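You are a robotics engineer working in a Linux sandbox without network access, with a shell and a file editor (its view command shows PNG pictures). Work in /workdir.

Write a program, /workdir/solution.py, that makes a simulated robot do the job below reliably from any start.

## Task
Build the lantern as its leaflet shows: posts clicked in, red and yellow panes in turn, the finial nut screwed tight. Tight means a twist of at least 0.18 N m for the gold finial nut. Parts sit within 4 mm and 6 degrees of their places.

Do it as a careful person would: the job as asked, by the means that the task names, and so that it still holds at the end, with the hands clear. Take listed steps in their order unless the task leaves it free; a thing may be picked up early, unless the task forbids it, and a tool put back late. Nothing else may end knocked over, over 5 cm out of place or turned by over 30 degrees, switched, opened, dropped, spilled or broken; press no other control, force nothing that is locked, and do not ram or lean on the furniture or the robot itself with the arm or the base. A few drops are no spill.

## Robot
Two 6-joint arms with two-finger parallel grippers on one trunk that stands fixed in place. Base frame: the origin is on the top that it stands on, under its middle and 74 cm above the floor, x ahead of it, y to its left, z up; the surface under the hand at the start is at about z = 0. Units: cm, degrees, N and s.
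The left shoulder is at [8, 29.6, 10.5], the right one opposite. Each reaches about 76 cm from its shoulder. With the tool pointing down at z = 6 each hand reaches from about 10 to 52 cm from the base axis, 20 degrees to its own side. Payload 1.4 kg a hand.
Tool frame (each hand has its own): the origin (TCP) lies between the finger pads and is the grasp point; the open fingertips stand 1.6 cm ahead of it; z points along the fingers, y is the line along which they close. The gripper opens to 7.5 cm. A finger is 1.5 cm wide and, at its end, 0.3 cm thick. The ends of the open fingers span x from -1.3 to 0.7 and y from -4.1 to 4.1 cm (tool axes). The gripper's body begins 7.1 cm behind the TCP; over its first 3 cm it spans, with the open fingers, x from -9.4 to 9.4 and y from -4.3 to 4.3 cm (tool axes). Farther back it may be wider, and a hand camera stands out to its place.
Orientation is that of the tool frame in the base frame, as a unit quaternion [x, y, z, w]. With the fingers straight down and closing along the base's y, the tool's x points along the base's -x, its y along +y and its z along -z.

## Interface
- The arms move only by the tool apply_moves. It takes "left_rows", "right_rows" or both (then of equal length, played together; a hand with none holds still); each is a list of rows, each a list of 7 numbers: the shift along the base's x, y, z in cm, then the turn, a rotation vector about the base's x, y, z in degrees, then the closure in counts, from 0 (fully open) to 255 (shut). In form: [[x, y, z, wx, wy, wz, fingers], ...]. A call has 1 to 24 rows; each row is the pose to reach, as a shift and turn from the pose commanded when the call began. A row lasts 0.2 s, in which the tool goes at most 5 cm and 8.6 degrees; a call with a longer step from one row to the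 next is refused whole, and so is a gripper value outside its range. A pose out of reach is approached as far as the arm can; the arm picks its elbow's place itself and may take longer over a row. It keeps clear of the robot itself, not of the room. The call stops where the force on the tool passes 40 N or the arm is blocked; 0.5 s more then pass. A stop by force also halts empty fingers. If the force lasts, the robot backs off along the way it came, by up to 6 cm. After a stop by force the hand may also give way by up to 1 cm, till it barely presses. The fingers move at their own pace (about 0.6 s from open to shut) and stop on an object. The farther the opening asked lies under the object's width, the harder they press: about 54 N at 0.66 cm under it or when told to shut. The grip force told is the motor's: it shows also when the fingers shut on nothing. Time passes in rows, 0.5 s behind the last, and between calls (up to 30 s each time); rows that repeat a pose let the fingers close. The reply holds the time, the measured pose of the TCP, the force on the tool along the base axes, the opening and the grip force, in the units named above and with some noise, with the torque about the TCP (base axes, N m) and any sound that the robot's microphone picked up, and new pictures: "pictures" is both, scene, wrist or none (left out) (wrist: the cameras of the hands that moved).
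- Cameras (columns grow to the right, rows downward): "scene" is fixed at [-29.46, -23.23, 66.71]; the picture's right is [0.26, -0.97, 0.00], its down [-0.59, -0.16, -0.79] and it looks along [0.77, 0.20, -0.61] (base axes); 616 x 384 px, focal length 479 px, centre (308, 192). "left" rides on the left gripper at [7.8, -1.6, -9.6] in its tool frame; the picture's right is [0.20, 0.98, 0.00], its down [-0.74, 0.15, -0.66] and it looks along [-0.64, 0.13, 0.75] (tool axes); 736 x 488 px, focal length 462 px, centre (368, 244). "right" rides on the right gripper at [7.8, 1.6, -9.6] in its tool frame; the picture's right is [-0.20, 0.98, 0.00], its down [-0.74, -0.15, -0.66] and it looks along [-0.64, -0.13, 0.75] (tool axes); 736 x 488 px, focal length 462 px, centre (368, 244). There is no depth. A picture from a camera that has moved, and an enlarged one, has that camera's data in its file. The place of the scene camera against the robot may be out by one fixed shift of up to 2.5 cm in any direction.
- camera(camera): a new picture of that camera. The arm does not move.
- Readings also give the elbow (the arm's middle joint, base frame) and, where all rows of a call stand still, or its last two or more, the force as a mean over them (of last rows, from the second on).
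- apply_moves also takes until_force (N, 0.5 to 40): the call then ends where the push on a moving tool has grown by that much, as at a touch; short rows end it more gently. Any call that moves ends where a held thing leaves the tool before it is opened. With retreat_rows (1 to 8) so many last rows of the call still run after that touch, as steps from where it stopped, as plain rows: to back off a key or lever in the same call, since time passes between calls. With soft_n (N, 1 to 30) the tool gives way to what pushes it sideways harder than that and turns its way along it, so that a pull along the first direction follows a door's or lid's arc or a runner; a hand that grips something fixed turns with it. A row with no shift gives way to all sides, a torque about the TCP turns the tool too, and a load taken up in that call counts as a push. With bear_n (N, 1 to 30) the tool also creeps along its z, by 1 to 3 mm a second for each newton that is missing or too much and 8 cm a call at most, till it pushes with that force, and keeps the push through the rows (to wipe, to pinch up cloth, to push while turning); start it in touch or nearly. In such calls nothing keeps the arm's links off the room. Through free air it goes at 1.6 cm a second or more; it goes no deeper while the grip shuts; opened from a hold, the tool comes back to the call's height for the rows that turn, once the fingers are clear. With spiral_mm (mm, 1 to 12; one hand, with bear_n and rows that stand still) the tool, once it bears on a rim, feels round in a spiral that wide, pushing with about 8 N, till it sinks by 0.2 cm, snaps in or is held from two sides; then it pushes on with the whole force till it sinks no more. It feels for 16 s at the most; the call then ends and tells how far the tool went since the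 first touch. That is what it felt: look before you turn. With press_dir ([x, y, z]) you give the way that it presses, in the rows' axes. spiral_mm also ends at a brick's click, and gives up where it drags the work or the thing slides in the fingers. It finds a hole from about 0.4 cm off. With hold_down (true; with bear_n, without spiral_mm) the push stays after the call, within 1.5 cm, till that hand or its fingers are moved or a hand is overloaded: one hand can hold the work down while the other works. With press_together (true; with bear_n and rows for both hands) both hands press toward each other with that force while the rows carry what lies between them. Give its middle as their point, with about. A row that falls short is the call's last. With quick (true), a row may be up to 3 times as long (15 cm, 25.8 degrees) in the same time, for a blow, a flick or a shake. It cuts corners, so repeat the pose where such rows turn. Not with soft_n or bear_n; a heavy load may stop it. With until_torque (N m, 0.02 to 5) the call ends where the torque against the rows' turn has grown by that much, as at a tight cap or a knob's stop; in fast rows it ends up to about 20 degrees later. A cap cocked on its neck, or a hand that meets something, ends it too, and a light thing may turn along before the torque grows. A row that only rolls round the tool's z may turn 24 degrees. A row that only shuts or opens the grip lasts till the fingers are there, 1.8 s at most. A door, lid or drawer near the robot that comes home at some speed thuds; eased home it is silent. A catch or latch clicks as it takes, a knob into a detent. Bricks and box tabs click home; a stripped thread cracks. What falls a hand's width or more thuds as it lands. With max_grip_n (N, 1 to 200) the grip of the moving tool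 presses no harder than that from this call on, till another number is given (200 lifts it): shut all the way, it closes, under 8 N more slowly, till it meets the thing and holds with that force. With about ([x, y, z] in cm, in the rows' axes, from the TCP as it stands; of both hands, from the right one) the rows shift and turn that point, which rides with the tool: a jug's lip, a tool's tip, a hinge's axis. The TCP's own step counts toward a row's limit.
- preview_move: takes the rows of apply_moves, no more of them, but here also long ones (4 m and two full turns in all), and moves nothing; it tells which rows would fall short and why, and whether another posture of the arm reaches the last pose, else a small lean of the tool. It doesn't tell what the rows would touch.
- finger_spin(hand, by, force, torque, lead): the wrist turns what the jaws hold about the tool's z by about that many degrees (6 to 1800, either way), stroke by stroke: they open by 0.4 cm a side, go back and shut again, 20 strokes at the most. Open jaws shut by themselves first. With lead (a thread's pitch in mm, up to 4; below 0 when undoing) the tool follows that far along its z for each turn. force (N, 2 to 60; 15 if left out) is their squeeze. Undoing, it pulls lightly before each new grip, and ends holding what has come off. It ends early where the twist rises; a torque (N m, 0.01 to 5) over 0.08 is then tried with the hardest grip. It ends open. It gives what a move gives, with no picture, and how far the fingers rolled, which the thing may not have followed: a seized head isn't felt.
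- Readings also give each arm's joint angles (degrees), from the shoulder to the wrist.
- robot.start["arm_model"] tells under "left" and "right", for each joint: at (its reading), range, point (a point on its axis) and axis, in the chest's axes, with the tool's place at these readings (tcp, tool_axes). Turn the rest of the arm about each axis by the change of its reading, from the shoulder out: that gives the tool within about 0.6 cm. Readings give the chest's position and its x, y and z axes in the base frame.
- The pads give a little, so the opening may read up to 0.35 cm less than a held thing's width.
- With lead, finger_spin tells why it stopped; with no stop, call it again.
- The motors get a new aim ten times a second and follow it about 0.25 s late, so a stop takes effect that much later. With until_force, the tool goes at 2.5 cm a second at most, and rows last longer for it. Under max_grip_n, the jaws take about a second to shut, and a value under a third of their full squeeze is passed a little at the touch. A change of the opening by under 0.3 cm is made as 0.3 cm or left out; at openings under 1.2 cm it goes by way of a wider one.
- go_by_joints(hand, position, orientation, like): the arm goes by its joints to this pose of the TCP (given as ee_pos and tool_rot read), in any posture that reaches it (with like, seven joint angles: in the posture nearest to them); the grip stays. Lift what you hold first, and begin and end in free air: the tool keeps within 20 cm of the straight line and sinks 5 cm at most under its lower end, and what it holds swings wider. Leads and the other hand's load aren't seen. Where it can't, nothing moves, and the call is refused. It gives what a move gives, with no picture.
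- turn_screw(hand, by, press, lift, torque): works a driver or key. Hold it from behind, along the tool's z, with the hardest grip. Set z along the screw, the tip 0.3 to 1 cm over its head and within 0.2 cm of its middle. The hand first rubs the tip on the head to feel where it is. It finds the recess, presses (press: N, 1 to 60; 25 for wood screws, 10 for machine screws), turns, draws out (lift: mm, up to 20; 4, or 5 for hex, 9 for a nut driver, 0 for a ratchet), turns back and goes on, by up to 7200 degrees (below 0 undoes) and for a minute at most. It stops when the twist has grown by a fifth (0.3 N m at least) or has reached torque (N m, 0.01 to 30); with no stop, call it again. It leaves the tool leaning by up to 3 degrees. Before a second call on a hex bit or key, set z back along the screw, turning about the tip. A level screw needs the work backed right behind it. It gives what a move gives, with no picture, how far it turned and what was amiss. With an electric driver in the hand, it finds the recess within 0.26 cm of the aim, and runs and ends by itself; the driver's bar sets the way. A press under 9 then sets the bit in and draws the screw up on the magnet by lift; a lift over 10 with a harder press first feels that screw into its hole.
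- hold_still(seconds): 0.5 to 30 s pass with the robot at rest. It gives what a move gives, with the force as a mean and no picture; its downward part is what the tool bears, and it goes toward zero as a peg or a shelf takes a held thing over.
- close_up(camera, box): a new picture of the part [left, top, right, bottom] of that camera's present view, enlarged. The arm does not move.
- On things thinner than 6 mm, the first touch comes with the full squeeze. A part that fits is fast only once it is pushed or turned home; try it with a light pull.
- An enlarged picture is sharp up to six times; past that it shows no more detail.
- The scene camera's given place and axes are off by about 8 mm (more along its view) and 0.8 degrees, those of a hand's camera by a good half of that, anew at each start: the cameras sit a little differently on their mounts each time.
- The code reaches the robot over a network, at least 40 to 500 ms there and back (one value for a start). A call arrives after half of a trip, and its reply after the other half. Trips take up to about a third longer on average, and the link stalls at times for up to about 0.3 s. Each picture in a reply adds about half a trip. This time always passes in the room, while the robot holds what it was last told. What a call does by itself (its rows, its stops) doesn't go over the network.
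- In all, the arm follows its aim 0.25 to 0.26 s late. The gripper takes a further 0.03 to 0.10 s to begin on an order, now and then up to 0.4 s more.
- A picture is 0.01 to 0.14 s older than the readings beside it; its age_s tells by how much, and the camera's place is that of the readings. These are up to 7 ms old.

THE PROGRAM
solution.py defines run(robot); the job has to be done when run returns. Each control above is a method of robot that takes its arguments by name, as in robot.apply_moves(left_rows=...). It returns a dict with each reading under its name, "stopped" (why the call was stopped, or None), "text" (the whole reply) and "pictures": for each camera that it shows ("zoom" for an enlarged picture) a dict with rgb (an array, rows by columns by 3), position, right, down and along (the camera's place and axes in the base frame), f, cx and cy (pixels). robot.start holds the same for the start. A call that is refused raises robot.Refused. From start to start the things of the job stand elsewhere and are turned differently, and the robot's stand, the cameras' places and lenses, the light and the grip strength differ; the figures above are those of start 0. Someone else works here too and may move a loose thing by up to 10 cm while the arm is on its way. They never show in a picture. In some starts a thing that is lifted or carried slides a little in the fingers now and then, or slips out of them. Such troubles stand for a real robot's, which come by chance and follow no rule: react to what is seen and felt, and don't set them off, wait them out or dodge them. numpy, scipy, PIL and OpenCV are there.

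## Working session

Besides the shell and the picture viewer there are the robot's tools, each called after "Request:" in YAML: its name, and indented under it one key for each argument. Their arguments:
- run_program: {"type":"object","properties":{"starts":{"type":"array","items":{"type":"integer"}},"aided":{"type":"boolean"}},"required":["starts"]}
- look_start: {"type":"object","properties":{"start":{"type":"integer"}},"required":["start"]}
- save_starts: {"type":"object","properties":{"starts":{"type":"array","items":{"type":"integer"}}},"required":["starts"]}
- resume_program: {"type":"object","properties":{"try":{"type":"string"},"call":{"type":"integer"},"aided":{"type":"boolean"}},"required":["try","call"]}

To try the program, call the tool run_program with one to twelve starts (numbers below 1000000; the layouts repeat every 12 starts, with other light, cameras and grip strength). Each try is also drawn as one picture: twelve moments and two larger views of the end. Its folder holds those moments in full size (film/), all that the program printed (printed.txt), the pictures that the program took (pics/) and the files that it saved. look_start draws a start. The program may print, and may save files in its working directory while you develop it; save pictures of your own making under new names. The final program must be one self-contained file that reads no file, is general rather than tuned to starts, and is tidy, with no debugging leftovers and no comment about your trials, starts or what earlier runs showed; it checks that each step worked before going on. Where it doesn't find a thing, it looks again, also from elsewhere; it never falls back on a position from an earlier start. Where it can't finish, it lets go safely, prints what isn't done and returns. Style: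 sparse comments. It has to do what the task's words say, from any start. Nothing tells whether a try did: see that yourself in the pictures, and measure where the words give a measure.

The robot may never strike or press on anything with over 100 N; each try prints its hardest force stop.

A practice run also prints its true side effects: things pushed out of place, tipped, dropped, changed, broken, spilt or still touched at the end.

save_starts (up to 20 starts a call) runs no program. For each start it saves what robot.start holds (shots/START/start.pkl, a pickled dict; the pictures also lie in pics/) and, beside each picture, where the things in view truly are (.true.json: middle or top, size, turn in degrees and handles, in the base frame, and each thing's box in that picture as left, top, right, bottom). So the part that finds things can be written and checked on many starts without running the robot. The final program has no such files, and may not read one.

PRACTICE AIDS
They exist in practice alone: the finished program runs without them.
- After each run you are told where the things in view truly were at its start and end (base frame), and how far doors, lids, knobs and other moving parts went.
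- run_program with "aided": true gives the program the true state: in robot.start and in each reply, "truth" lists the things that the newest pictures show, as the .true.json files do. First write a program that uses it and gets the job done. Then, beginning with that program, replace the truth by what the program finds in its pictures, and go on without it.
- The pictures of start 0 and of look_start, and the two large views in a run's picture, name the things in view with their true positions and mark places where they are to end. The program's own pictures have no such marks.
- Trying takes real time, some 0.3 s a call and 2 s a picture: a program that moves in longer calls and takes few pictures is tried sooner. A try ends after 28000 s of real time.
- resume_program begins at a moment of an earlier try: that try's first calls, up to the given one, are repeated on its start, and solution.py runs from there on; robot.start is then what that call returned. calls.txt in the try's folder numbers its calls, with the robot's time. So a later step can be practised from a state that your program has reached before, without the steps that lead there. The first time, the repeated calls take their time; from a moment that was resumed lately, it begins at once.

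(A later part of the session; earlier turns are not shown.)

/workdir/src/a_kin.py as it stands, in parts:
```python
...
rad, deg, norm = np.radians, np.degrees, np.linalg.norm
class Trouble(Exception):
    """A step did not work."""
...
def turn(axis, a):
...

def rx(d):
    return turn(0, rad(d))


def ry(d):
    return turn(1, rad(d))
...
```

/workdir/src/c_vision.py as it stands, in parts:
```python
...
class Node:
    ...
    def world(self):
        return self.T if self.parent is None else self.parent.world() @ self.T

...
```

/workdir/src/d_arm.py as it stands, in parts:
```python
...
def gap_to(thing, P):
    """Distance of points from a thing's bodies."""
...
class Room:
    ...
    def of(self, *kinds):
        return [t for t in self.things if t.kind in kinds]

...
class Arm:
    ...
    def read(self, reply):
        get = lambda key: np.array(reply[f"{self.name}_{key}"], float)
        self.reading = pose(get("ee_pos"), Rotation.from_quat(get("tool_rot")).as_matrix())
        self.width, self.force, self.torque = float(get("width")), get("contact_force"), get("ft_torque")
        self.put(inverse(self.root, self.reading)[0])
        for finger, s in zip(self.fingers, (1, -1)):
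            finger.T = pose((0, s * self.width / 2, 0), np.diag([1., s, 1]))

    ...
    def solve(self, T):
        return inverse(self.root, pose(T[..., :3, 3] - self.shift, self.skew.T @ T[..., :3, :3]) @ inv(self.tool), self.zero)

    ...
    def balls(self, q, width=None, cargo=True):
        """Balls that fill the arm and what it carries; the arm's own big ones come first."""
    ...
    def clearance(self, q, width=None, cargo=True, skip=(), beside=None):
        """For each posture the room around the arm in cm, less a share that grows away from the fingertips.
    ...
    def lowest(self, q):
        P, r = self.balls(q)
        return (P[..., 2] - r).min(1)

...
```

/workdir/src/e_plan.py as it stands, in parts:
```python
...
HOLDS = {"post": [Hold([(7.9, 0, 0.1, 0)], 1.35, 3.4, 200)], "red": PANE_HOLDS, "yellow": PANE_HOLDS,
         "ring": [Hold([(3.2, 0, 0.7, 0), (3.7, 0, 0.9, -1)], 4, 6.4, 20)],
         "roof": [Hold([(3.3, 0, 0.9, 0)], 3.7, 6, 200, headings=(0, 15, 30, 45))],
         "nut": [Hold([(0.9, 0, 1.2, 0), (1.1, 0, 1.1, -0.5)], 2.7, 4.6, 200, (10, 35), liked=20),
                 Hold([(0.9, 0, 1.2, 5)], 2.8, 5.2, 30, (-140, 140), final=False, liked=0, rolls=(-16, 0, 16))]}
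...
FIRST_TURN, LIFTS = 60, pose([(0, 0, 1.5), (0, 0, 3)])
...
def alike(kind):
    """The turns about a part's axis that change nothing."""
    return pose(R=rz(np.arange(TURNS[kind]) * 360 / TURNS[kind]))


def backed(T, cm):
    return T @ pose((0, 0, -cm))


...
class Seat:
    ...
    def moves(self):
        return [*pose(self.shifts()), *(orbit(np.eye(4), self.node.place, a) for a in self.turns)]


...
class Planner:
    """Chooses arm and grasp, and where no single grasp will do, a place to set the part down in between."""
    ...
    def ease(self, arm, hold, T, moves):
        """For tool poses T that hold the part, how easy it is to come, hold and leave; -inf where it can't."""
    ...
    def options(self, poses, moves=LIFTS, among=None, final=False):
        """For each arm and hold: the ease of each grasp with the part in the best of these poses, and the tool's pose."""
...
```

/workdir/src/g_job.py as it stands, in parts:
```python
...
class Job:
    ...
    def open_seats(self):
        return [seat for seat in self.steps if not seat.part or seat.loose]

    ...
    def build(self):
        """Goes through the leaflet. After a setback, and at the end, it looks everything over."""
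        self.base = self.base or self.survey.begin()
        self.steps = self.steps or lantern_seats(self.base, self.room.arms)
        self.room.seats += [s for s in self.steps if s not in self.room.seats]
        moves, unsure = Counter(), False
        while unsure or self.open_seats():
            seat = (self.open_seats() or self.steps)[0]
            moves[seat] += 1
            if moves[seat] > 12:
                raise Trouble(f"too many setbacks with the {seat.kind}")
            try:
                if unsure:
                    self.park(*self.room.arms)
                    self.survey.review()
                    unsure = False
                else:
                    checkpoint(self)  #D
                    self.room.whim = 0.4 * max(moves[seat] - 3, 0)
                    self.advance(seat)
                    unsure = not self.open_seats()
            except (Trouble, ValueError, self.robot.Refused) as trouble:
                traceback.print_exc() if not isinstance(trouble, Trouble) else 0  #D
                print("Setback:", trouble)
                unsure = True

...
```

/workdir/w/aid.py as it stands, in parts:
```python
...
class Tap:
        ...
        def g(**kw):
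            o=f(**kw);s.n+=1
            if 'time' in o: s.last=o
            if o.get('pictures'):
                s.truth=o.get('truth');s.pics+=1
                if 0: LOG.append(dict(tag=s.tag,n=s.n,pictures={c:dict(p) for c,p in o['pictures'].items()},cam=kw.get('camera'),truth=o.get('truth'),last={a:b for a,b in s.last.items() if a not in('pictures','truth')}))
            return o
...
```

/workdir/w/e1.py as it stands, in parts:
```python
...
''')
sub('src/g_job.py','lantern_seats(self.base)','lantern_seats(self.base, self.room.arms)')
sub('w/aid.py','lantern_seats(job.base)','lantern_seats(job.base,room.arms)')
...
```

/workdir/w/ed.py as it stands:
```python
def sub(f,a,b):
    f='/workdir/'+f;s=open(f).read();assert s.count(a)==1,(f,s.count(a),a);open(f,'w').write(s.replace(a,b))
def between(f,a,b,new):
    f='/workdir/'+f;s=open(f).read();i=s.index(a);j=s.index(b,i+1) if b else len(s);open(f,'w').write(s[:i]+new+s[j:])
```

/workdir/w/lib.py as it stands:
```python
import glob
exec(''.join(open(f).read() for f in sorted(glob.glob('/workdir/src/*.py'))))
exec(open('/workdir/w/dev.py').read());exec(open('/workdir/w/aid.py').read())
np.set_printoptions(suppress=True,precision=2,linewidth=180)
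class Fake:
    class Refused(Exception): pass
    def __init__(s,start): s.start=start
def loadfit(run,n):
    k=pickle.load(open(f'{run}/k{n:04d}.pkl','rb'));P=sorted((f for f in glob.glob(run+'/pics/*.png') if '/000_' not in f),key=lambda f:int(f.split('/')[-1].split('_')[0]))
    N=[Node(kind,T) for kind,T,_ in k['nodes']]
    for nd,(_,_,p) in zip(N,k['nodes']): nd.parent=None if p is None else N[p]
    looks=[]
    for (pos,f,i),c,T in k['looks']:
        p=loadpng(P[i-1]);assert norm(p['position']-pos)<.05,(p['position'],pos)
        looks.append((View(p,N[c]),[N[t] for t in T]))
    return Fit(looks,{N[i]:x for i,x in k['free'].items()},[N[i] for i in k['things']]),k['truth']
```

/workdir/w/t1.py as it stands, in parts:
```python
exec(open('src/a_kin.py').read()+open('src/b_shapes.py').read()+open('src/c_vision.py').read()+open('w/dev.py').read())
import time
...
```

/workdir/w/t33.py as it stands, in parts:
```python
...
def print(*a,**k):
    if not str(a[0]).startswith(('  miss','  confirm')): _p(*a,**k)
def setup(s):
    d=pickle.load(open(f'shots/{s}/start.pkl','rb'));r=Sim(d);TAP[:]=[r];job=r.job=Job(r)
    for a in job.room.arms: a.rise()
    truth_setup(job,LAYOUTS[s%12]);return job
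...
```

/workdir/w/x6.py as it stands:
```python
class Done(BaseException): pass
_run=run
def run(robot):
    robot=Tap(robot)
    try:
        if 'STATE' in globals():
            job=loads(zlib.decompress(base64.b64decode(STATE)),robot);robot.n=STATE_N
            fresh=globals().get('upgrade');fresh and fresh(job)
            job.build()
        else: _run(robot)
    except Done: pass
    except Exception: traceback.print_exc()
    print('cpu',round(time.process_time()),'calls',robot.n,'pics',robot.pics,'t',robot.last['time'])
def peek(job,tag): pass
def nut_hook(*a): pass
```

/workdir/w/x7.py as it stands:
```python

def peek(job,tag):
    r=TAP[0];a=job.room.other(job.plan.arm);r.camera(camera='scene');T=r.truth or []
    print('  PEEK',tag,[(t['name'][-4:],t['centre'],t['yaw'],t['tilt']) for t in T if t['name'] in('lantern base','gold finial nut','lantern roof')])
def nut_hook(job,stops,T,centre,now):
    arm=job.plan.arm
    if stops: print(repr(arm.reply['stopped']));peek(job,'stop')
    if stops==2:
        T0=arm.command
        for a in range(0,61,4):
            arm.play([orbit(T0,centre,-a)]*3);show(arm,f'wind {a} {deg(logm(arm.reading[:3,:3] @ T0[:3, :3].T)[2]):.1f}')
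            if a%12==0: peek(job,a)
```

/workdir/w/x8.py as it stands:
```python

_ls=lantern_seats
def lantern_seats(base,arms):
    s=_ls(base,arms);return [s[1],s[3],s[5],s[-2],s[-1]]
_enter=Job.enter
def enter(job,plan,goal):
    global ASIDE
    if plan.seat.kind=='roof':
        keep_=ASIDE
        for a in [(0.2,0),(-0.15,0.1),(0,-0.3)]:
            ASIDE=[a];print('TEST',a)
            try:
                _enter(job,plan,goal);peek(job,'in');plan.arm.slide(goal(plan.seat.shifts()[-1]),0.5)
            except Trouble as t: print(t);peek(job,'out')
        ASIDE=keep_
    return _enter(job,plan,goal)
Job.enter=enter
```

```bash
cd /workdir; cat > w/t42.py <<'EOF'
__name__='x';exec(open('w/t33.py').read())
job=setup(11);room=job.room;arm=room.left
print(room.sides,arm.root,arm.width)
for rest in ([-20,108,84,5,51],[-15,105,84,0,0],[-18,108,84,0,90],[-18,108,84,0,-90],[-15,100,84,-40,0],[-15,100,84,40,0]):
    q=rad([[a]+rest for a in range(-125,-10,8)]);print(rest,arm.clearance(q).round(1),arm.lowest(q)[0].round(1))
q=rad([[-101,-20,108,84,5,51]]);P,r=arm.balls(q);g=gap_to(room.fixed[0],P[0])-r;print(g.min(),g.argmin(),P[0,:12].round(1))
q=rad(np.random.default_rng(0).uniform([-101,-30,60,30,-70,-115],[-101,10,150,86,70,115],(20000,6)));c=arm.clearance(q);print((c>1.5).mean(),(c>2).mean());print(np.c_[deg(q),c,arm.lowest(q)][np.argsort(-c)[:8]].round(1))
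EOF
python3 w/t42.py
```

```text
(-43.5, 43.5) [ 6.01 30.01 10.5 ] 0.0
[-20, 108, 84, 5, 51] [ 3.1  1.7 -0.8 -1.9 -0.7  0.7  1.3  2.5  3.1  3.1  3.1  3.1  2.5  1.  -0.3] 16.7
[-15, 105, 84, 0, 0] [ 2.1  0.1 -2.5 -4.1 -2.2  0.2  2.7  3.5  3.5  3.5  3.5  3.5  3.5  3.5  3.5] 16.0
[-18, 108, 84, 0, 90] [ 3.2  1.  -1.5 -2.8 -1.3  1.2  3.3  3.3  3.3  3.3  3.3  3.3  0.7 -2.  -4.5] 16.1
[-18, 108, 84, 0, -90] [-3.3 -1.7 -1.5 -2.8 -1.3  1.1 -0.  -0.9  0.7  3.3  3.3  3.3  3.3  3.3  3.3] 16.1
[-15, 100, 84, -40, 0] [-1.4  0.9 -2.4 -4.  -2.2 -9.1 -1.   1.5  3.5  3.5  3.5  3.5  3.5  3.5  3.5] 19.3
[-15, 100, 84, 40, 0] [-1.1 -8.6 -2.4 -4.  -2.2  1.2  3.5  3.5  3.5  3.5  3.5  3.5  3.3  2.4 -2.1] 19.3
-1.1016354033034892 10 [[ 6.5 32.5 22.9]
 [ 6.9 34.7 29.1]
 [ 7.4 36.9 35.3]
 [ 6.4 32.1 36.7]
 [ 5.5 27.4 38.1]
 [ 4.6 22.6 39.4]
 [ 3.6 17.9 40.8]
 [ 2.7 13.1 42.2]
 [ 2.6 12.6 38.5]
 [ 2.5 12.1 34.8]
 [ 1.3  5.8 35.7]
 [13.5 18.8 28.3]]
0.0042 0.00255
[[-101.   -15.6   64.4   84.7   55.    46.1    3.4   19.2]
 [-101.   -17.2   65.8   76.1   67.1    8.2    3.3   19.1]
 [-101.   -17.5   64.1   81.   -45.4   38.2    3.1   19.1]
 [-101.   -17.9   66.1   38.4   66.6   96.2    3.    19.1]
 [-101.   -18.7   73.1   73.4   60.2   50.2    3.    19. ]
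 [-101.   -17.5   62.9   60.8  -60.1   26.9    2.9   19.1]
 [-101.   -17.8   63.9   84.5  -47.8   66.4    2.9   19.1]
 [-101.   -16.3   61.2   76.5  -64.2  -20.2    2.9   19.2]]
```

```bash
cd /workdir; cat > w/e3.py <<'EOF'
exec(open('/workdir/w/ed.py').read())
between('src/e_plan.py','        room = np.min([r for _, r in solved], 0)','    def options(','''        room, bent = np.min([r for _, r in solved], 0), np.abs(solved[0][0])
        ok = np.nonzero((room > 1) & (bent[..., 4] < 1.25) & (T[..., 2, 2] < -0.2))
        gap = np.full(len(ok[0]), 1.2)
        for k, ((q, _), (_, width, more)) in enumerate(zip(solved, stages)):
            live = gap > -0.6
            if live.any():
                gap[live] = np.minimum(gap[live], arm.clearance(q[ok][live], width, False, [self.part], parked[:k == 2]) - more)
        score, last_resort = np.full(room.shape, -np.inf), (gap < 0.05) | (room[ok] < 3) | (bent[ok][:, 0] > 1.6)
        score[ok] = np.where(gap > -0.6, 3 * gap + np.minimum(room[ok], 12) / 4 - bent[ok][:, 4] - 10 * last_resort, -np.inf)
        return score

''')
EOF
python3 w/e3.py; (python3 w/t33.py 8 > w/o1.txt 2>&1 &); python3 w/t33.py 11 0 > w/o2.txt 2>&1; sleep 15; grep -v "watch\|strokes" w/o1.txt w/o2.txt | cut -d: -f2- | awk '/==|cpu|Setback|DETOUR|REACH|Trouble|Error|RING/ || /\] -?[0-4]\.[0-9] /' | cut -c1-150
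cat > w/build.sh <<'EOF'
#!/bin/bash
# the final file: the sources without their debugging lines
cd /workdir; cat src/*.py | grep -v '#D$' > w/final.py; python3 -m py_compile w/final.py && python3 w/lint.py && cp w/final.py solution.py
EOF
cat > w/lint.py <<'EOF'
# names used but never defined, and names defined but never used
import ast,builtins,re
s=open('/workdir/w/final.py').read();t=ast.parse(s);st=set(dir(builtins));ld={}
for n in ast.walk(t):
    if isinstance(n,ast.Name):
        if isinstance(n.ctx,ast.Load): ld[n.id]=1
        else: st.add(n.id)
    elif isinstance(n,(ast.FunctionDef,ast.ClassDef)): st.add(n.name)
    elif isinstance(n,ast.arg): st.add(n.arg)
    elif isinstance(n,ast.alias): st.add((n.asname or n.name))
    elif isinstance(n,ast.ExceptHandler) and n.name: st.add(n.name)
bad=[k for k in ld if k not in st];print('undefined',bad)
print('once',[w for w in st-set(dir(builtins)) if len(re.findall(r'\b'+w+r'\b',s))==1])
print('lines',s.count('\n'),'longest',max(map(len,s.split('\n'))));exit(bool(bad))
EOF
chmod +x w/build.sh; w/build.sh
```

```text
== layout 8
RING  [ 16.1 -10.5   2.6] 8.4 left lean 40.0 40.0
RED  [ 13.  -15.9   1.1] -2.6 right lean 5.0 5.0
YELLOW DETOUR [ 36.5 -27.3   0.5] 5.8 right lean 20.0 20.0
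NUT DETOUR [40. -4.  0.] 2.1 left lean 34.0 36.0
NUT DETOUR [ 38. -12.   0.] 6.3 right lean 39.0 34.0
cpu 97 calls 331 t 658
== layout 11
RING DETOUR [ 12. -14.   0.] 0.8 left lean 5.0 5.0
Setback: no clear way for the left arm
RING DETOUR [ 12. -14.   0.] 0.8 left lean 5.0 5.0
Setback: no clear way for the left arm
RING DETOUR [ 12. -14.   0.] 1.9 left lean 5.0 5.0
Setback: no clear way for the left arm
RING DETOUR [20. -6.  0.] 1.8 left lean 5.0 5.0
Setback: no clear way for the left arm
RING DETOUR [20. -6.  0.] 2.8 left lean 10.0 10.0
Setback: no clear way for the left arm
RING DETOUR [ 42. -26.   0.] 2.3 right lean 30.0 30.0
RING  [36.  -7.   2.6] 12.5 right lean 25.0 25.0
RED DETOUR [53.3  9.7  0.5] 4.7 right lean 60.0 60.0
YELLOW  [37.5 -0.9  1.1] 4.1 right lean 45.0 45.0
NUT DETOUR [ 42. -26.   0.] 4.2 right lean 15.0 9.0
NUT DETOUR [ 16. -10.   0.] 6.8 right lean 39.0 34.0
Trouble: too many setbacks with the ring
cpu 90 calls 357 t 635
== layout 0
RING  [ 36.1 -14.3   2.6] 9.7 right lean 25.0 25.0
RED DETOUR [54.3 -3.2  0.5] 3.3 right lean 65.0 65.0
NUT DETOUR [32. 10.  0.] 6.2 right lean 42.0 34.0
cpu 28 calls 328 t 599
undefined []
once ['rx', 'run']
lines 1924 longest 143
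```

```bash
cd /workdir; cat > w/t42.py <<'EOF'
__name__='x';exec(open('w/t33.py').read())
job=setup(11);room=job.room;part=room.of('ring')[0];pl=Planner(room,part);hold=HOLDS['ring'][0]
for arm in room.arms:
    T=((part.world()@alike('ring'))[None]@hold.poses[:,None]).reshape(-1,4,4)
    e=pl.ease(arm,hold,T,LIFTS);q,rm=arm.solve(T)
    k=np.argsort(-np.where(np.abs(q[:,0])<1.75,e,-99))[:6]
    for i in k:
        print(arm.name,e[i].round(1),deg(q[i]).round(),rm[i].round(),T[i,:3,2],[(arm.solve(backed(T[i],c))[1].round(),arm.clearance(arm.solve(backed(T[i:i+1],c))[0],6.4,False,[part])[0].round(1)) for c in (0,2.5,5)])
EOF
python3 w/t42.py
```

```text
left -7.4 [-89. -17. 137.  60.   0. -45.] 28.0 [ 0.  0. -1.] [(28.0, 0.0), (22.0, 0.4), (16.0, 0.4)]
left -7.9 [-86. -13. 135.  61.  -3. -42.] 27.0 [-0.06  0.06 -1.  ] [(27.0, -0.3), (20.0, 0.7), (15.0, 1.3)]
left -8.1 [-89. -17. 139.  58.   0. -45.] 30.0 [ 0.  0. -1.] [(30.0, -0.4), (23.0, 0.4), (17.0, 0.4)]
left -inf [154.   8. 174.  47.  50.  34.] -9.0 [ 0.09 -0.9  -0.42] [(-9.0, -26.3), (2.0, -21.8), (8.0, -35.8)]
left -inf [167.  10. 168.  48.  53.  38.] -22.0 [ 0.25 -0.87 -0.42] [(-22.0, -26.3), (-10.0, -21.2), (-1.0, -33.1)]
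left -inf [177.  14. 162.  51.  52.  37.] -32.0 [ 0.4  -0.81 -0.42] [(-32.0, -26.3), (-22.0, -15.7), (-15.0, -19.0)]
right -9.3 [ 88.  36.  75.  62.  29. -77.] 26.0 [-0.49  0.12 -0.87] [(26.0, -0.4), (20.0, -0.3), (15.0, 0.7)]
right -10.3 [86. 41. 68. 71.  5. 90.] 17.0 [-0.09  0.01 -1.  ] [(17.0, -0.5), (12.0, 0.4), (6.0, 0.5)]
right -10.6 [ 87.  41.  68.  71.  30. -88.] 17.0 [-0.5   0.03 -0.87] [(17.0, -0.4), (11.0, -0.2), (5.0, 1.2)]
right -11.1 [86. 44. 63. 74.  5. 80.] 14.0 [-0.09 -0.01 -1.  ] [(14.0, -0.5), (8.0, 0.4), (2.0, 0.5)]
right -inf [101.  30.  88.  45. -31.  60.] 43.0 [ 0.46  0.34 -0.82] [(43.0, -7.1), (38.0, -6.3), (33.0, -5.3)]
right -inf [100.  27.  94.  37. -28.  49.] 45.0 [ 0.4   0.41 -0.82] [(45.0, -5.5), (43.0, -6.0), (41.0, -6.1)]
```

```bash
cd /workdir; cat > w/e4.py <<'EOF'
exec(open('/workdir/w/ed.py').read())
sub('src/e_plan.py','(room > 1) & (bent[..., 4] < 1.25) &','(room > 1) & (bent[..., 0] < 1.65) & (bent[..., 4] < 1.25) &')
sub('src/e_plan.py',' | (bent[ok][:, 0] > 1.6)','')
sub('src/e_plan.py','''3 * gap + np.minimum(room[ok], 12) / 4 - bent[ok][:, 4] - 10 * last_resort, -np.inf)''','''3 * gap + np.minimum(room[ok], 12) / 4 - bent[ok][:, 4] - 10 * last_resort, -np.inf)''')
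sub('src/a_kin.py','''def rx(d):
    return turn(0, rad(d))


''','')
sub('src/g_job.py','''            seat = (self.open_seats() or self.steps)[0]
            moves[seat] += 1
            if moves[seat] > 12:
                raise Trouble(f"too many setbacks with the {seat.kind}")
''','''            seat = next(iter(self.open_seats()), None)
            moves[seat] += 1
            if moves[seat] > 14:
                raise Trouble("too many setbacks")
''')
EOF
python3 w/e4.py; grep -n "rx(" src/*.py w/aid.py; python3 w/t33.py 11 > w/o2.txt 2>&1; grep -v "watch\|strokes" w/o2.txt | awk '/==|cpu|Setback|DETOUR|REACH|Trouble|Error|RING/ || /\] -?[0-4]\.[0-9] /' | cut -c1-150; w/x.sh w/x6.py w/x7.py w/x8.py
```

```text
== layout 11
RING DETOUR [12. -6.  0.] -3.2 left lean 0.0 0.0
RING  [36.  -7.   2.6] 9.5 right lean 30.0 30.0
RED DETOUR [53.3  9.7  0.5] 4.7 right lean 60.0 60.0
YELLOW  [37.5 -0.9  1.1] 4.1 right lean 45.0 45.0
NUT DETOUR [ 42. -26.   0.] 4.2 right lean 15.0 9.0
NUT DETOUR [ 16. -10.   0.] 6.8 right lean 39.0 34.0
cpu 45 calls 349 t 608
```

Request:
run_program:
  starts: [25]
  aided: true

```text
start 25: the program ran to its end; ended at 938 s after 507 calls; force stops 0; side effects: none; picture: runs/024_start25/film.png
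truly, at the start (base frame, cm): lantern base middle [19.8, -12.8, 7.2], turned 66.0 degrees; red lantern pane middle [28.9, -31.3, 5.1], turned -103.0 degrees; yellow lantern pane middle [26.9, -39.6, 5.1], turned -103.0 degrees; red lantern pane middle [34.2, -41.4, 5.1], turned -103.0 degrees; yellow lantern pane middle [36.2, -33.0, 5.1], turned -103.0 degrees; red lantern pane middle [43.5, -34.7, 5.1], turned -103.0 degrees; yellow lantern pane middle [41.5, -43.1, 5.1], turned -103.0 degrees; ring light middle [44.8, 6.5, 2.2], turned -24.0 degrees; lantern roof middle [47.3, -14.6, 1.9], turned -97.0 degrees; lantern post middle [18.2, 20.0, 5.3], turned -82.0 degrees; lantern post middle [19.2, 13.1, 5.3], turned -82.0 degrees; lantern post middle [25.1, 21.0, 5.3], turned -82.0 degrees; lantern post middle [26.1, 14.0, 5.3], turned -82.0 degrees; lantern post middle [32.1, 21.9, 5.3], turned -82.0 degrees; lantern post middle [33.0, 15.0, 5.3], turned -82.0 degrees; gold finial nut middle [14.4, 3.2, 1.3], turned 147.0 degrees
truly, at the end (base frame, cm): lantern base middle [20.5, -10.2, 7.2], turned 13.0 degrees; red lantern pane middle [28.9, -31.3, 5.1], turned -103.0 degrees; yellow lantern pane middle [26.9, -39.6, 5.1], turned -103.0 degrees; red lantern pane middle [34.2, -41.4, 5.1], turned -103.0 degrees; yellow lantern pane middle [36.2, -33.0, 5.1], turned -103.0 degrees; red lantern pane middle [43.5, -34.7, 5.1], turned -103.0 degrees; yellow lantern pane middle [41.5, -43.1, 5.1], turned -103.0 degrees; ring light middle [44.8, 6.5, 2.2], turned -24.0 degrees; lantern roof middle [20.5, -10.1, 11.6], turned -105.0 degrees; lantern post middle [18.2, 20.0, 5.3], turned -82.0 degrees; lantern post middle [25.1, 21.0, 5.3], turned -82.0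 degrees; lantern post middle [13.5, -11.8, 5.9], turned 153.0 degrees; lantern post middle [32.1, 21.9, 5.3], turned -82.0 degrees; lantern post middle [22.5, -3.3, 5.9], turned 163.0 degrees; gold finial nut middle [20.5, -10.2, 15.3], turned -106.0 degrees; fork carton middle [26.0, 29.4, 2.8], turned -90.0 degrees
0.1, -11.3, 15.3], -72.0, 0)]
  [405] wind 28 -24.9 left lag [3.6 2.  0. ] F [-0.8 -4.9  4.7] tq [ 0.12 -0.18  0.53] w 2.52 []
  [406] wind 32 -28.3 left lag [ 4.5  2.  -0.1] F [-0.2 -3.9  4.5] tq [ 0.19 -0.18  0.58] w 2.52 []
  [407] wind 36 -32.6 left lag [3.8 2.1 0.1] F [ 0.4 -5.1  3.9] tq [ 0.18 -0.15  0.55] w 2.52 []
  PEEK 36 [('base', [20.1, -11.0, 7.2], 36.0, 0), ('roof', [20.1, -10.9, 11.6], -83.0, 0), (' nut', [20.1, -11.0, 15.3], -82.0, 0)]
  [409] wind 40 -36.4 left lag [ 4.2  2.7 -0.3] F [ 0.8 -4.5  4.4] tq [ 0.16 -0.12  0.57] w 2.54 []
  [410] wind 44 -40.7 left lag [ 4.2  2.  -0.4] F [ 1.7 -4.2  4.2] tq [ 0.12 -0.16  0.46] w 2.54 []
  [411] wind 48 -44.3 left lag [ 5.4  3.  -0.6] F [-0.1 -1.   0.8] tq [ 0.04 -0.35  0.51] w 2.54 []
  PEEK 48 [('base', [20.2, -10.6, 7.2], 25.0, 0), ('roof', [20.2, -10.5, 11.6], -94.0, 0), (' nut', [20.2, -10.6, 15.3], -94.0, 0)]
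  [413] wind 52 -49.1 left lag [ 5.4  3.5 -1.1] F [-1.3  4.7 -0.1] tq [-0.05 -0.33  0.37] w 2.54 []
  [414] wind 56 -52.8 left lag [ 6.7  4.2 -0.9] F [-0.6 -0.3  1.2] tq [ 0.05 -0.34  0.48] w 2.54 []
  [415] wind 60 -56.9 left lag [ 7.1  4.1 -1.4] F [-1.3  5.8 -0.5] tq [-0.03 -0.23  0.4 ] w 2.54 []
  PEEK 60 [('base', [20.5, -10.2, 7.2], 13.0, 0), ('roof', [20.4, -10.1, 11.6], -105.0, 0), (' nut', [20.5, -10.2, 15.3], -107.0, 0)]
  [423] fix base: 0.00:0 all 0.10:149 | 0.00:0 all 0.00:0 palm(4.4,0.2) palm(0.0,0.0) base(0.9,0.2)
Setback: the base is not seen where it was
  sweep 1174 [0.1 0.3 1. ]
  review base 0.69 [2.3 6.8] []
  review pane rack 0.97 [0.  0.2] []
  review post rack 0.65 [0.2 0.9] ['post']
  review ring 0.87 [0.1 1.7] []
  scan post 0.48 [61.  -3.5] [0.25]
  scan post 0.43 [60.5 -6.5] [0.18]
  scan post 0.34 [63.5 -7. ] [0.19]
  scan post 0.3 [29.5 -7.5] [0.03]
  scan post 0.28 [ 63.  -26.5] [0.1]
  sweep 1242 [0.11 0.25 0.45]
  scan post 0.52 [60.5 -5.5] [0.24]
  scan post 0.42 [63.5 -7. ] [0.13]
  scan post 0.36 [61.5 -2.5] [0.13]
  scan post 0.29 [ 64. -25.] [0.11]
  scan post 0.28 [60.5 -8.5] [0.21]
  sweep 1284 [0.13 0.26 0.42]
  scan post 0.46 [62.5 -4.5] [0.16]
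  scan post 0.37 [61.  -7.5] [0.19]
  scan post 0.35 [59.5 -3.5] [0.15]
  scan post 0.35 [ 34.5 -51. ] [0.]
  scan post 0.31 [ 63.5 -25. ] [0.15]
  sweep 1274 [0.11 0.29 0.58]
  scan post 0.57 [60.5 -4.5] [0.26]
  scan post 0.44 [61.  -7.5] [0.17]
  scan post 0.42 [14. 23.] [0.25]
  scan post 0.38 [61.  -1.5] [0.21]
  scan post 0.36 [22. 25.] [0.21]
The lantern is built.
cpu 51 calls 507 pics 113 t 938.0
```

```bash
ls /workdir/runs | tail -2
```

```text
023_start26
024_start25
```

```bash
cd /workdir/runs/024_start25; ls | head -5; grep -v "scan\|sighting" printed.txt | sed -n '/ROOF/,$p' | cut -c1-260 | head -190
```

```text
calls.txt
f0048_0_fix_post_rack.jpg
f0051_0_fix_post_rack.jpg
f0061_0_fix_base.jpg
f0061_1_fix_base.jpg
ROOF  [ 20.2 -12.5   9.9] 12.2 right lean 20.0 20.0
  [157] glance roof: 0.92:143 all 0.92:143 palm(5.2,0.6) roof(0.4,0.1)
  [159] fix roof: 0.93:198 all 0.93:198 palm(5.2,0.5) roof(0.4,0.0)
  [161] fix roof: 0.89:222 all 0.89:222 palm(0.5,0.0) roof(0.2,0.0)
  [164] closed right lag [ 0.2 -0.5  0.9] F [0.6 0.2 3.3] tq [ 0.12 -0.03  0.01] w 3.58 []
  watch 532 13.6 [[13. 19. 23.]] [-60. -16. 108.  62. -23.  19.]
  [170] fix base: 0.00:0/0.88:209 all 0.88:209 | 0.98:279/0.71:130 all 0.89:489 palm(4.7,0.2) palm(2.4,0.4) roof(1.9,7.0) base(0.6,0.0)
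TEST (0.2, 0)
  [176] fix base: 0.00:0/0.90:213 all 0.90:213 | 0.98:273/0.74:128 all 0.91:476 palm(0.1,0.1) palm(0.2,0.0) roof(0.0,0.0) base(0.1,0.0)
  miss [0.06 0.48] ([0.4, 0.6, 0.3], [19.8, -13.2, 16.1], -54.0, 0) ([0.4, 0.2, -0.0], [19.8, -12.8, 7.2], 66.0, 0)
  [180] lower 2.8 at [-0.08 -0.08  3.58] right lag [-0.4 -2.5  6.3] F [-2.7 -3.6 25.7] tq [0.16 0.16 0.04] w 3.46 []
  [181] seek at [-0.5  -0.08  3.93] right lag [-4.7 -0.5  9.8] F [-1.7 -1.9 12.4] tq [ 0.06 -0.1  -0.02] w 3.46 ['the right tool went since the first touch: [-0.46, 0.19, -0.01]']
  [182] seek at [-0.82  0.15  3.92] right lag [-2.9  2.4  0.1] F [ 1.2 -5.  11.3] tq [ 0.01 -0.23  0.04] w 3.46 ['the right tool went since the first touch: [-0.23, 0.17, -0.01]']
the roof does not go in
  PEEK out [('base', [19.8, -12.8, 7.2], 66.0, 0), ('roof', [18.7, -12.8, 15.6], -54.0, 4), (' nut', [14.4, 3.2, 1.3], 147.0, 101)]
TEST (-0.15, 0.1)
  [188] fix base: 0.00:0/0.89:214 all 0.89:214 | 0.97:274/0.75:132 all 0.91:482 palm(0.4,0.2) palm(0.3,0.0) roof(0.5,0.7) base(0.4,0.1)
  miss [0.21 0.96] ([0.5, 0.5, 0.3], [19.5, -13.2, 16.1], -54.0, 1) ([0.4, 0.2, -0.0], [19.8, -12.8, 7.2], 66.0, 0)
  [190] lower 2.8 at [0.06 0.05 2.87] right lag [-13.2   5.   -5.1] F [1.5 1.8 1.7] tq [-0.01  0.04  0.04] w 3.46 []
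  CUT right 191 q [ 49. -19. 111.  68.   2. -10.] tcp [ 20.26 -12.24  16.72] cam [ 13.95 -20.75  22.31] elbow [1.81, -34.91, 35.49] F [-0.6 -2.8 -1.6] ["right joints allow a turn about the tool's z of: [140.0, -110.0]", "stopped in row 3 (right hand): the forc
  [191] lower -0.1 at [-0.02  0.05  2.68] right lag [0. 0. 0.] F [-0.6 -2.8 -1.6] tq [ 0.07 -0.01  0.06] w 3.46 ["stopped in row 3 (right hand): the force on the tool changed by as much as was asked; the commanded pose now lies on the row's line, as far along 
  CUT right 192 q [ 49. -19. 117.  63.   2. -10.] tcp [ 20.31 -12.08  14.22] cam [ 14.01 -20.62  19.78] elbow [1.61, -35.2, 35.41] F [ 0.1 -0.2  2.5] ["right joints allow a turn about the tool's z of: [140.0, -110.0]", 'the right tool went since the first touc
  [192] seek at [0.09 0.38 0.19] right lag [0. 0. 0.] F [ 0.1 -0.2  2.5] tq [-0.12  0.07 -0.07] w 3.46 ['the right tool went since the first touch: [0.03, 0.11, -2.49]', 'stopped in row 2 (right hand): it sank and bears again, or is held from two sides; the co
  PEEK in [('base', [19.8, -12.8, 7.2], 66.0, 0), ('roof', [19.8, -12.8, 11.7], -53.0, 0), (' nut', [14.4, 3.2, 1.3], 147.0, 101)]
TEST (0, -0.3)
  [197] fix base: 0.00:0/0.89:211 all 0.89:211 | 0.98:274/0.73:129 all 0.91:479 palm(0.1,0.1) palm(0.1,0.0) roof(0.5,0.6) base(0.1,0.1)
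  miss [0.08 0.65] ([0.5, 0.6, 0.3], [19.8, -13.1, 16.1], -54.0, 1) ([0.4, 0.2, -0.0], [19.8, -12.8, 7.2], 66.0, 0)
  [201] lower 2.8 at [-0.12 -0.17  3.55] right lag [-3.1 -3.2  5.9] F [-4.2 -3.8 27.7] tq [ 0.09 -0.06  0.01] w 3.46 []
  [202] seek at [-0.84  0.22  3.82] right lag [-6.8  1.5  8.9] F [ 0.  -5.4 11.4] tq [ 0.01 -0.23  0.04] w 3.46 ['the right tool went since the first touch: [-0.3, 0.32, -0.03]']
  [203] seek at [ 0.32 -0.19  3.67] right lag [10.5 -4.2 -2.1] F [-1.   4.4  5.7] tq [ 0.06  0.08 -0.06] w 3.46 ['the right tool went since the first touch: [0.95, -0.19, -0.29]']
the roof does not go in
  PEEK out [('base', [19.8, -12.8, 7.2], 66.0, 0), ('roof', [19.9, -14.3, 15.7], -53.0, 3), (' nut', [14.4, 3.2, 1.3], 147.0, 101)]
  [209] fix base: 0.00:0/0.85:211 all 0.85:211 | 0.96:274/0.74:127 all 0.90:477 palm(0.4,0.0) palm(0.2,0.0) roof(0.0,0.1) base(0.1,0.1)
  miss [0.03 0.28] ([0.5, 0.5, 0.2], [19.8, -13.1, 16.1], -54.0, 0) ([0.4, 0.2, -0.0], [19.8, -12.8, 7.2], 66.0, 0)
  [210] lower 2.8 at [0.02 0.22 3.48] right lag [  0.9 -12.    3.4] F [-1.6 -3.7 22.1] tq [0.   0.13 0.04] w 3.46 []
  [211] seek at [-0.22  0.35  3.6 ] right lag [ -1.1 -10.7   4.9] F [-0.3 -3.6 13.1] tq [-0.02 -0.06  0.03] w 3.46 ['the right tool went since the first touch: [-0.15, 0.13, 0.02]']
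  CUT right 212 q [ 50. -20. 118.  62.   1.  -9.] tcp [ 20.15 -11.83  14.21] cam [ 13.8  -20.39  19.68] elbow [1.51, -35.32, 35.28] F [ 1.9 -1.1  2.9] ["right joints allow a turn about the tool's z of: [140.0, -110.0]", 'the right tool went since the first tou
  [212] seek at [-0.09  0.64  0.19] right lag [0. 0. 0.] F [ 1.9 -1.1  2.9] tq [0.12 0.14 0.06] w 3.46 ['the right tool went since the first touch: [0.1, 0.28, -3.6]', 'stopped in row 2 (right hand): it sank and bears again, or is held from two sides; the comm
  [216] fix base: 1.00:0 all 0.88:196 | 0.92:273 all 0.86:480 palm(2.8,0.1) palm(0.6,0.2) base(0.6,0.0)
  confirm roof [  0.81 341.45] 0.21 0.8 ([0.5, 0.3, 0.2], [19.8, -12.6, 11.7], -53.0, 0)
CHECKPOINT 216 t=386
NUT DETOUR [40. -4.  0.] 3.8 left lean 31.0 29.0
  [222] fix nut: 0.88:93 all 0.88:93 palm(3.7,0.1) nut(0.2,0.3)
  [225] fix nut: 0.86:96 all 0.86:96 palm(0.3,0.0) nut(0.1,0.2)
  [228] closed left lag [1.1 0.5 3.2] F [0.9 0.1 0.2] tq [ 0.06 -0.03 -0.02] w 2.65 []
  [232] lower -0.1 at [ 0.03 -0.19 -0.11] left lag [0.  0.9 4.7] F [ 1.4 -2.2  4.6] tq [0.11 0.17 0.01] w 2.55 []
CHECKPOINT 234 t=422
NUT DETOUR [40. -4.  0.] 6.2 right lean 39.0 34.0
  [239] glance nut: 1.00:51 all 1.00:51 palm(8.8,0.2) nut(4.6,0.7)
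  [241] fix nut: 0.77:109 all 0.77:109 palm(7.2,0.0) nut(3.2,0.2)
  [243] fix nut: 0.72:117 all 0.72:117 palm(1.2,0.1) nut(0.7,0.3)
  [247] closed right lag [-1.   0.3 -1.1] F [0.1 0.3 0.2] tq [0.   0.   0.05] w 2.54 []
  [251] lower -0.1 at [ 0.01 -0.15 -0.14] right lag [-2.2  0.2  0.5] F [-5.5 -0.4 -0.4] tq [ 0.04  0.04 -0.07] w 2.54 []
CHECKPOINT 253 t=457
NUT  [ 20.2 -12.5  14. ] 8.9 left lean 25.0 25.0
  [259] fix nut: 0.98:108 all 0.98:108 palm(3.6,0.3) nut(3.4,0.4)
  [262] fix nut: 0.97:122 all 0.97:122 palm(0.9,0.1) nut(0.7,4.4)
  [264] closed left lag [1.2 1.2 4.1] F [ 2.3 -2.   2.7] tq [0.02 0.04 0.  ] w 2.63 []
  watch 121 11.6 [[ 25. -38.  19.]] [-21. -20. 113.  82.  55. -98.]
  [269] fix base: 0.00:0/0.77:55 all 0.83:222 | 1.00:4/0.75:27 all 0.71:90 palm(1.7,0.2) palm(3.5,0.2) nut(2.3,0.4) base(0.3,0.0)
  [273] fix base: 0.00:0/0.65:38 all 0.81:197 | 0.77:4/0.76:28 all 0.68:91 palm(0.4,0.1) palm(0.3,0.0) nut(0.1,0.6) base(0.4,0.0)
  miss [0.06 0.77] ([0.4, 0.2, 0.1], [19.8, -12.7, 16.7], -96.0, 0) ([0.4, 0.3, -0.0], [19.8, -12.8, 7.2], 66.0, 0)
  [278] touch [-0.05  0.06  1.05] left lag [-0.6  1.6  1.7] F [ 2.3 -6.1  2.2] tq [ 0.05  0.04 -0.02] w 2.63 []
  [279] touch [-0.04  0.03  0.83] left lag [-1.1  2.   1. ] F [-1.6  3.2 -3.7] tq [-0.01  0.02 -0.03] w 2.63 []
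  [280] touch [ 0.07 -0.03  0.84] left lag [-0.4  1.7  2.7] F [ 0.2 -3.3  2.2] tq [ 0.04  0.01 -0.01] w 2.63 []
  [281] touch [0.08 0.06 0.65] left lag [0.4 2.2 2.3] F [ 0.3 -3.8  1.6] tq [0.03 0.02 0.  ] w 2.63 []
  [282] touch [ 0.02 -0.16  0.45] left lag [0.6 0.6 1.9] F [ 0.5 -2.7 -0.4] tq [-0.03  0.01 -0.05] w 2.5 []
  [283] touch [ 0.04 -0.14  0.26] left lag [ 0.9 -0.8  1.6] F [ 1.8 -6.4  2.8] tq [ 0.15  0.1  -0.01] w 2.5 []
  [284] touch [-0.01 -0.14  0.22] left lag [ 0.7 -2.2  2.9] F [ 1.4 -4.4  3.7] tq [ 0.21  0.08 -0.02] w 2.5 []
  [285] touch [-0.03 -0.19  0.21] left lag [ 0.3 -4.1  4.4] F [ 0.7  1.4 -0.9] tq [-0.03  0.03 -0.02] w 2.5 []
  [286] touch [ 0.03 -0.14  0.19] left lag [ 0.5 -5.5  5.7] F [-0.8  4.  -0.9] tq [-0.13 -0.03 -0.08] w 2.5 []
  [287] touch [ 0.03 -0.11  0.14] left lag [ 0.7 -6.5  6.9] F [-0.7  4.9 -0.5] tq [-0.01  0.02 -0.09] w 2.5 []
  [288] first turn -60 50 free 0.31 left lag [-0.  -1.4  2.5] F [-3.   5.6 -4.7] tq [0.26 0.17 0.06] w 2.5 []
  [289] pull left lag [-0.1  1.5 -2.4] F [ -3.8   8.4 -12.1] tq [-0.29  0.03  0.01] w 2.5 []
  PEEK pulled [('base', [19.8, -12.2, 7.3], 66.0, 1), ('roof', [19.8, -12.2, 11.8], -54.0, 1), (' nut', [19.8, -12.4, 16.2], -145.0, 1)]
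  strokes -65 50 [ 20.18 -12.46  14.14]
  [297] turn 114 0 left lag [0.1 3.4 0.8] F [-4.3  9.1 -2.2] tq [-0.23 -0.17  0.07] w 2.68 []
  [302] turn 114 114 left lag [ 3.7  4.6 -0.4] F [-1.5  4.  -2.1] tq [-0.13 -0.17  0.06] w 2.51 []
  [307] turn 114 228 left lag [2.3 4.9 0. ] F [-5.   7.9 -4.1] tq [-0.18 -0.22  0.08] w 2.68 []
  [312] turn 114 343 left lag [ 2.4  3.5 -1.3] F [-4.   8.4 -3.4] tq [-0.21 -0.11  0.09] w 2.51 []
  [317] turn 114 457 left lag [ 4.   5.8 -0.4] F [-3.9  7.  -3.5] tq [-0.03 -0.29  0.08] w 2.68 []
  [322] turn 114 571 left lag [2.4 2.4 0.6] F [-2.2  3.7 -1. ] tq [-0.15 -0.12  0.09] w 2.54 []
  [327] turn 115 686 left lag [ 4.1  4.9 -1.1] F [-1.6  3.3 -1.8] tq [-0.14 -0.22  0.07] w 2.67 []
  [332] turn 114 800 left lag [2.9 3.2 0.3] F [-2.5  7.  -3.3] tq [-0.19 -0.15  0.08] w 2.54 []
  [337] turn 114 914 left lag [ 3.   4.9 -0.4] F [-3.5  7.5 -5.3] tq [-0.22 -0.13  0.11] w 2.67 []
  [342] turn 114 1029 left lag [ 2.6  6.2 -1.7] F [-3.4  8.1 -5.5] tq [-0.12 -0.14  0.08] w 2.54 []
  [347] turn 114 1143 left lag [2.6 4.5 0.1] F [-3.6  7.7 -4.9] tq [-0.16 -0.19  0.05] w 2.67 []
  [352] turn 114 1257 left lag [1.4 5.2 0.5] F [-3.6  7.5 -3.3] tq [-0.08 -0.23  0.05] w 2.5 []
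  [357] turn 114 1372 left lag [2.1 5.8 0.4] F [-4.   8.7 -1.1] tq [-0.21 -0.23  0.1 ] w 2.68 []
  [362] turn 114 1486 left lag [ 3.7  5.3 -0.6] F [-2.1  4.4 -4.8] tq [-0.15 -0.15  0.05] w 2.51 []
  [367] turn 114 1600 left lag [ 3.3  6.3 -1.3] F [-3.8  9.1 -5.3] tq [-0.2  -0.22  0.04] w 2.68 []
  [372] turn 114 1714 left lag [4.1 5.7 0.4] F [-4.3  8.9 -9.3] tq [-0.17 -0.22  0.07] w 2.5 []
  [377] turn 114 1829 left lag [3.2 5.  1. ] F [ -3.8   9.8 -10.1] tq [-0.22 -0.22  0.06] w 2.68 []
  [382] turn 114 1943 left lag [ 4.2  4.8 -1. ] F [-4.1  8.9 -4.6] tq [-0.11 -0.23  0.11] w 2.52 []
  CUT left 387 q [-76.  28.  60.  67.  14. -26.] tcp [ 20.25 -11.54  15.96] cam [10.71 -4.34 21.7 ] elbow [9.49, 16.12, 33.79] F [-1.1  4.1 -1.7] ["left joints allow a turn about the tool's z of: [150.0, -90.0]", 'stopped in row 6 (left hand): the torque grew 
  [387] turn 33 2057 left lag [0. 0. 0.] F [-1.1  4.1 -1.7] tq [-0.03 -0.02 -0.03] w 2.69 ['stopped in row 6 (left hand): the torque grew by the amount asked; the commanded pose is now the measured one']
'stopped in row 6 (left hand): the torque grew by the amount asked; the commanded pose is now the measured one'
  PEEK stop [('base', [20.2, -11.9, 7.2], 55.0, 0), ('roof', [20.2, -11.8, 11.6], -64.0, 0), (' nut', [20.2, -11.9, 15.3], -51.0, 0)]
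  CUT left 393 q [-77.  31.  56.  72.  20. -43.] tcp [ 20.16 -11.6   15.82] cam [ 8.89 -7.49 21.47] elbow [9.48, 14.89, 33.19] F [-0.7  5.6 -0.6] ["left joints allow a turn about the tool's z of: [170.0, -70.0]", 'stopped in row 4 (left hand): the torque grew 
  [393] turn 16 2091 left lag [0. 0. 0.] F [-0.7  5.6 -0.6] tq [-0.11 -0.05 -0.02] w 2.5 ['stopped in row 4 (left hand): the torque grew by the amount asked; the commanded pose is now the measured one']
'stopped in row 4 (left hand): the torque grew by the amount asked; the commanded pose is now the measured one'
  PEEK stop [('base', [20.2, -11.9, 7.2], 55.0, 0), ('roof', [20.2, -11.8, 11.6], -64.0, 0), (' nut', [20.2, -11.9, 15.3], -52.0, 0)]
  [395] wind 0 0.0 left lag [-0.1  0.   0. ] F [-0.7  5.5  0.2] tq [-0.22  0.04 -0.04] w 2.5 []
  PEEK 0 [('base', [20.2, -11.9, 7.2], 55.0, 0), ('roof', [20.2, -11.8, 11.6], -64.0, 0), (' nut', [20.2, -11.9, 15.3], -52.0, 0)]
  [397] wind 4 -1.7 left lag [ 0.8 -0.4  0.3] F [ 0.6 -5.   3.5] tq [ 0.01 -0.02  0.3 ] w 2.5 []
  [398] wind 8 -5.1 left lag [ 1.9 -0.9  0.3] F [ 0.3 -5.3  3.9] tq [ 0.02 -0.09  0.42] w 2.5 []
  [399] wind 12 -8.7 left lag [ 1.6 -1.   0.4] F [ 0.3 -5.3  3.3] tq [ 0.04 -0.15  0.48] w 2.51 []
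  PEEK 12 [('base', [20.2, -11.8, 7.2], 54.0, 0), ('roof', [20.2, -11.8, 11.6], -65.0, 0), (' nut', [20.2, -11.8, 15.3], -59.0, 0)]
  [401] wind 16 -12.6 left lag [ 2.1 -0.5  0.5] F [ 1.  -6.2  3.8] tq [ 0.16 -0.15  0.48] w 2.51 []
  [402] wind 20 -16.6 left lag [ 1.9 -0.2  0.5] F [ 0.2 -5.7  2.5] tq [ 0.12 -0.1   0.51] w 2.51 []
  [403] wind 24 -21.4 left lag [2.8 1.2 0.2] F [-0.9  0.4  0.6] tq [ 0.02 -0.22  0.39] w 2.52 []
  PEEK 24 [('base', [20.1, -11.3, 7.2], 45.0, 0), ('roof', [20.1, -11.3, 11.6], -74.0, 0), (' nut', [20.1, -11.3, 15.3], -72.0, 0)]
  [405] wind 28 -24.9 left lag [3.6 2.  0. ] F [-0.8 -4.9  4.7] tq [ 0.12 -0.18  0.53] w 2.52 []
  [406] wind 32 -28.3 left lag [ 4.5  2.  -0.1] F [-0.2 -3.9  4.5] tq [ 0.19 -0.18  0.58] w 2.52 []
  [407] wind 36 -32.6 left lag [3.8 2.1 0.1] F [ 0.4 -5.1  3.9] tq [ 0.18 -0.15  0.55] w 2.52 []
  PEEK 36 [('base', [20.1, -11.0, 7.2], 36.0, 0), ('roof', [20.1, -10.9, 11.6], -83.0, 0), (' nut', [20.1, -11.0, 15.3], -82.0, 0)]
  [409] wind 40 -36.4 left lag [ 4.2  2.7 -0.3] F [ 0.8 -4.5  4.4] tq [ 0.16 -0.12  0.57] w 2.54 []
  [410] wind 44 -40.7 left lag [ 4.2  2.  -0.4] F [ 1.7 -4.2  4.2] tq [ 0.12 -0.16  0.46] w 2.54 []
  [411] wind 48 -44.3 left lag [ 5.4  3.  -0.6] F [-0.1 -1.   0.8] tq [ 0.04 -0.35  0.51] w 2.54 []
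  PEEK 48 [('base', [20.2, -10.6, 7.2], 25.0, 0), ('roof', [20.2, -10.5, 11.6], -94.0, 0), (' nut', [20.2, -10.6, 15.3], -94.0, 0)]
  [413] wind 52 -49.1 left lag [ 5.4  3.5 -1.1] F [-1.3  4.7 -0.1] tq [-0.05 -0.33  0.37] w 2.54 []
  [414] wind 56 -52.8 left lag [ 6.7  4.2 -0.9] F [-0.6 -0.3  1.2] tq [ 0.05 -0.34  0.48] w 2.54 []
  [415] wind 60 -56.9 left lag [ 7.1  4.1 -1.4] F [-1.3  5.8 -0.5] tq [-0.03 -0.23  0.4 ] w 2.54 []
  PEEK 60 [('base', [20.5, -10.2, 7.2], 13.0, 0), ('roof', [20.4, -10.1, 11.6], -105.0, 0), (' nut', [20.5, -10.2, 15.3], -107.0, 0)]
  [423] fix base: 0.00:0 all 0.10:149 | 0.00:0 all 0.00:0 palm(4.4,0.2) palm(0.0,0.0) base(0.9,0.2)
Setback: the base is not seen where it was
  sweep 1174 [0.1 0.3 1. ]
  review base 0.69 [2.3 6.8] []
  review pane rack 0.97 [0.  0.2] []
  review post rack 0.65 [0.2 0.9] ['post']
  review ring 0.87 [0.1 1.7] []
  sweep 1242 [0.11 0.25 0.45]
  sweep 1284 [0.13 0.26 0.42]
  sweep 1274 [0.11 0.29 0.58]
The lantern is built.
cpu 51 calls 507 pics 113 t 938.0
```

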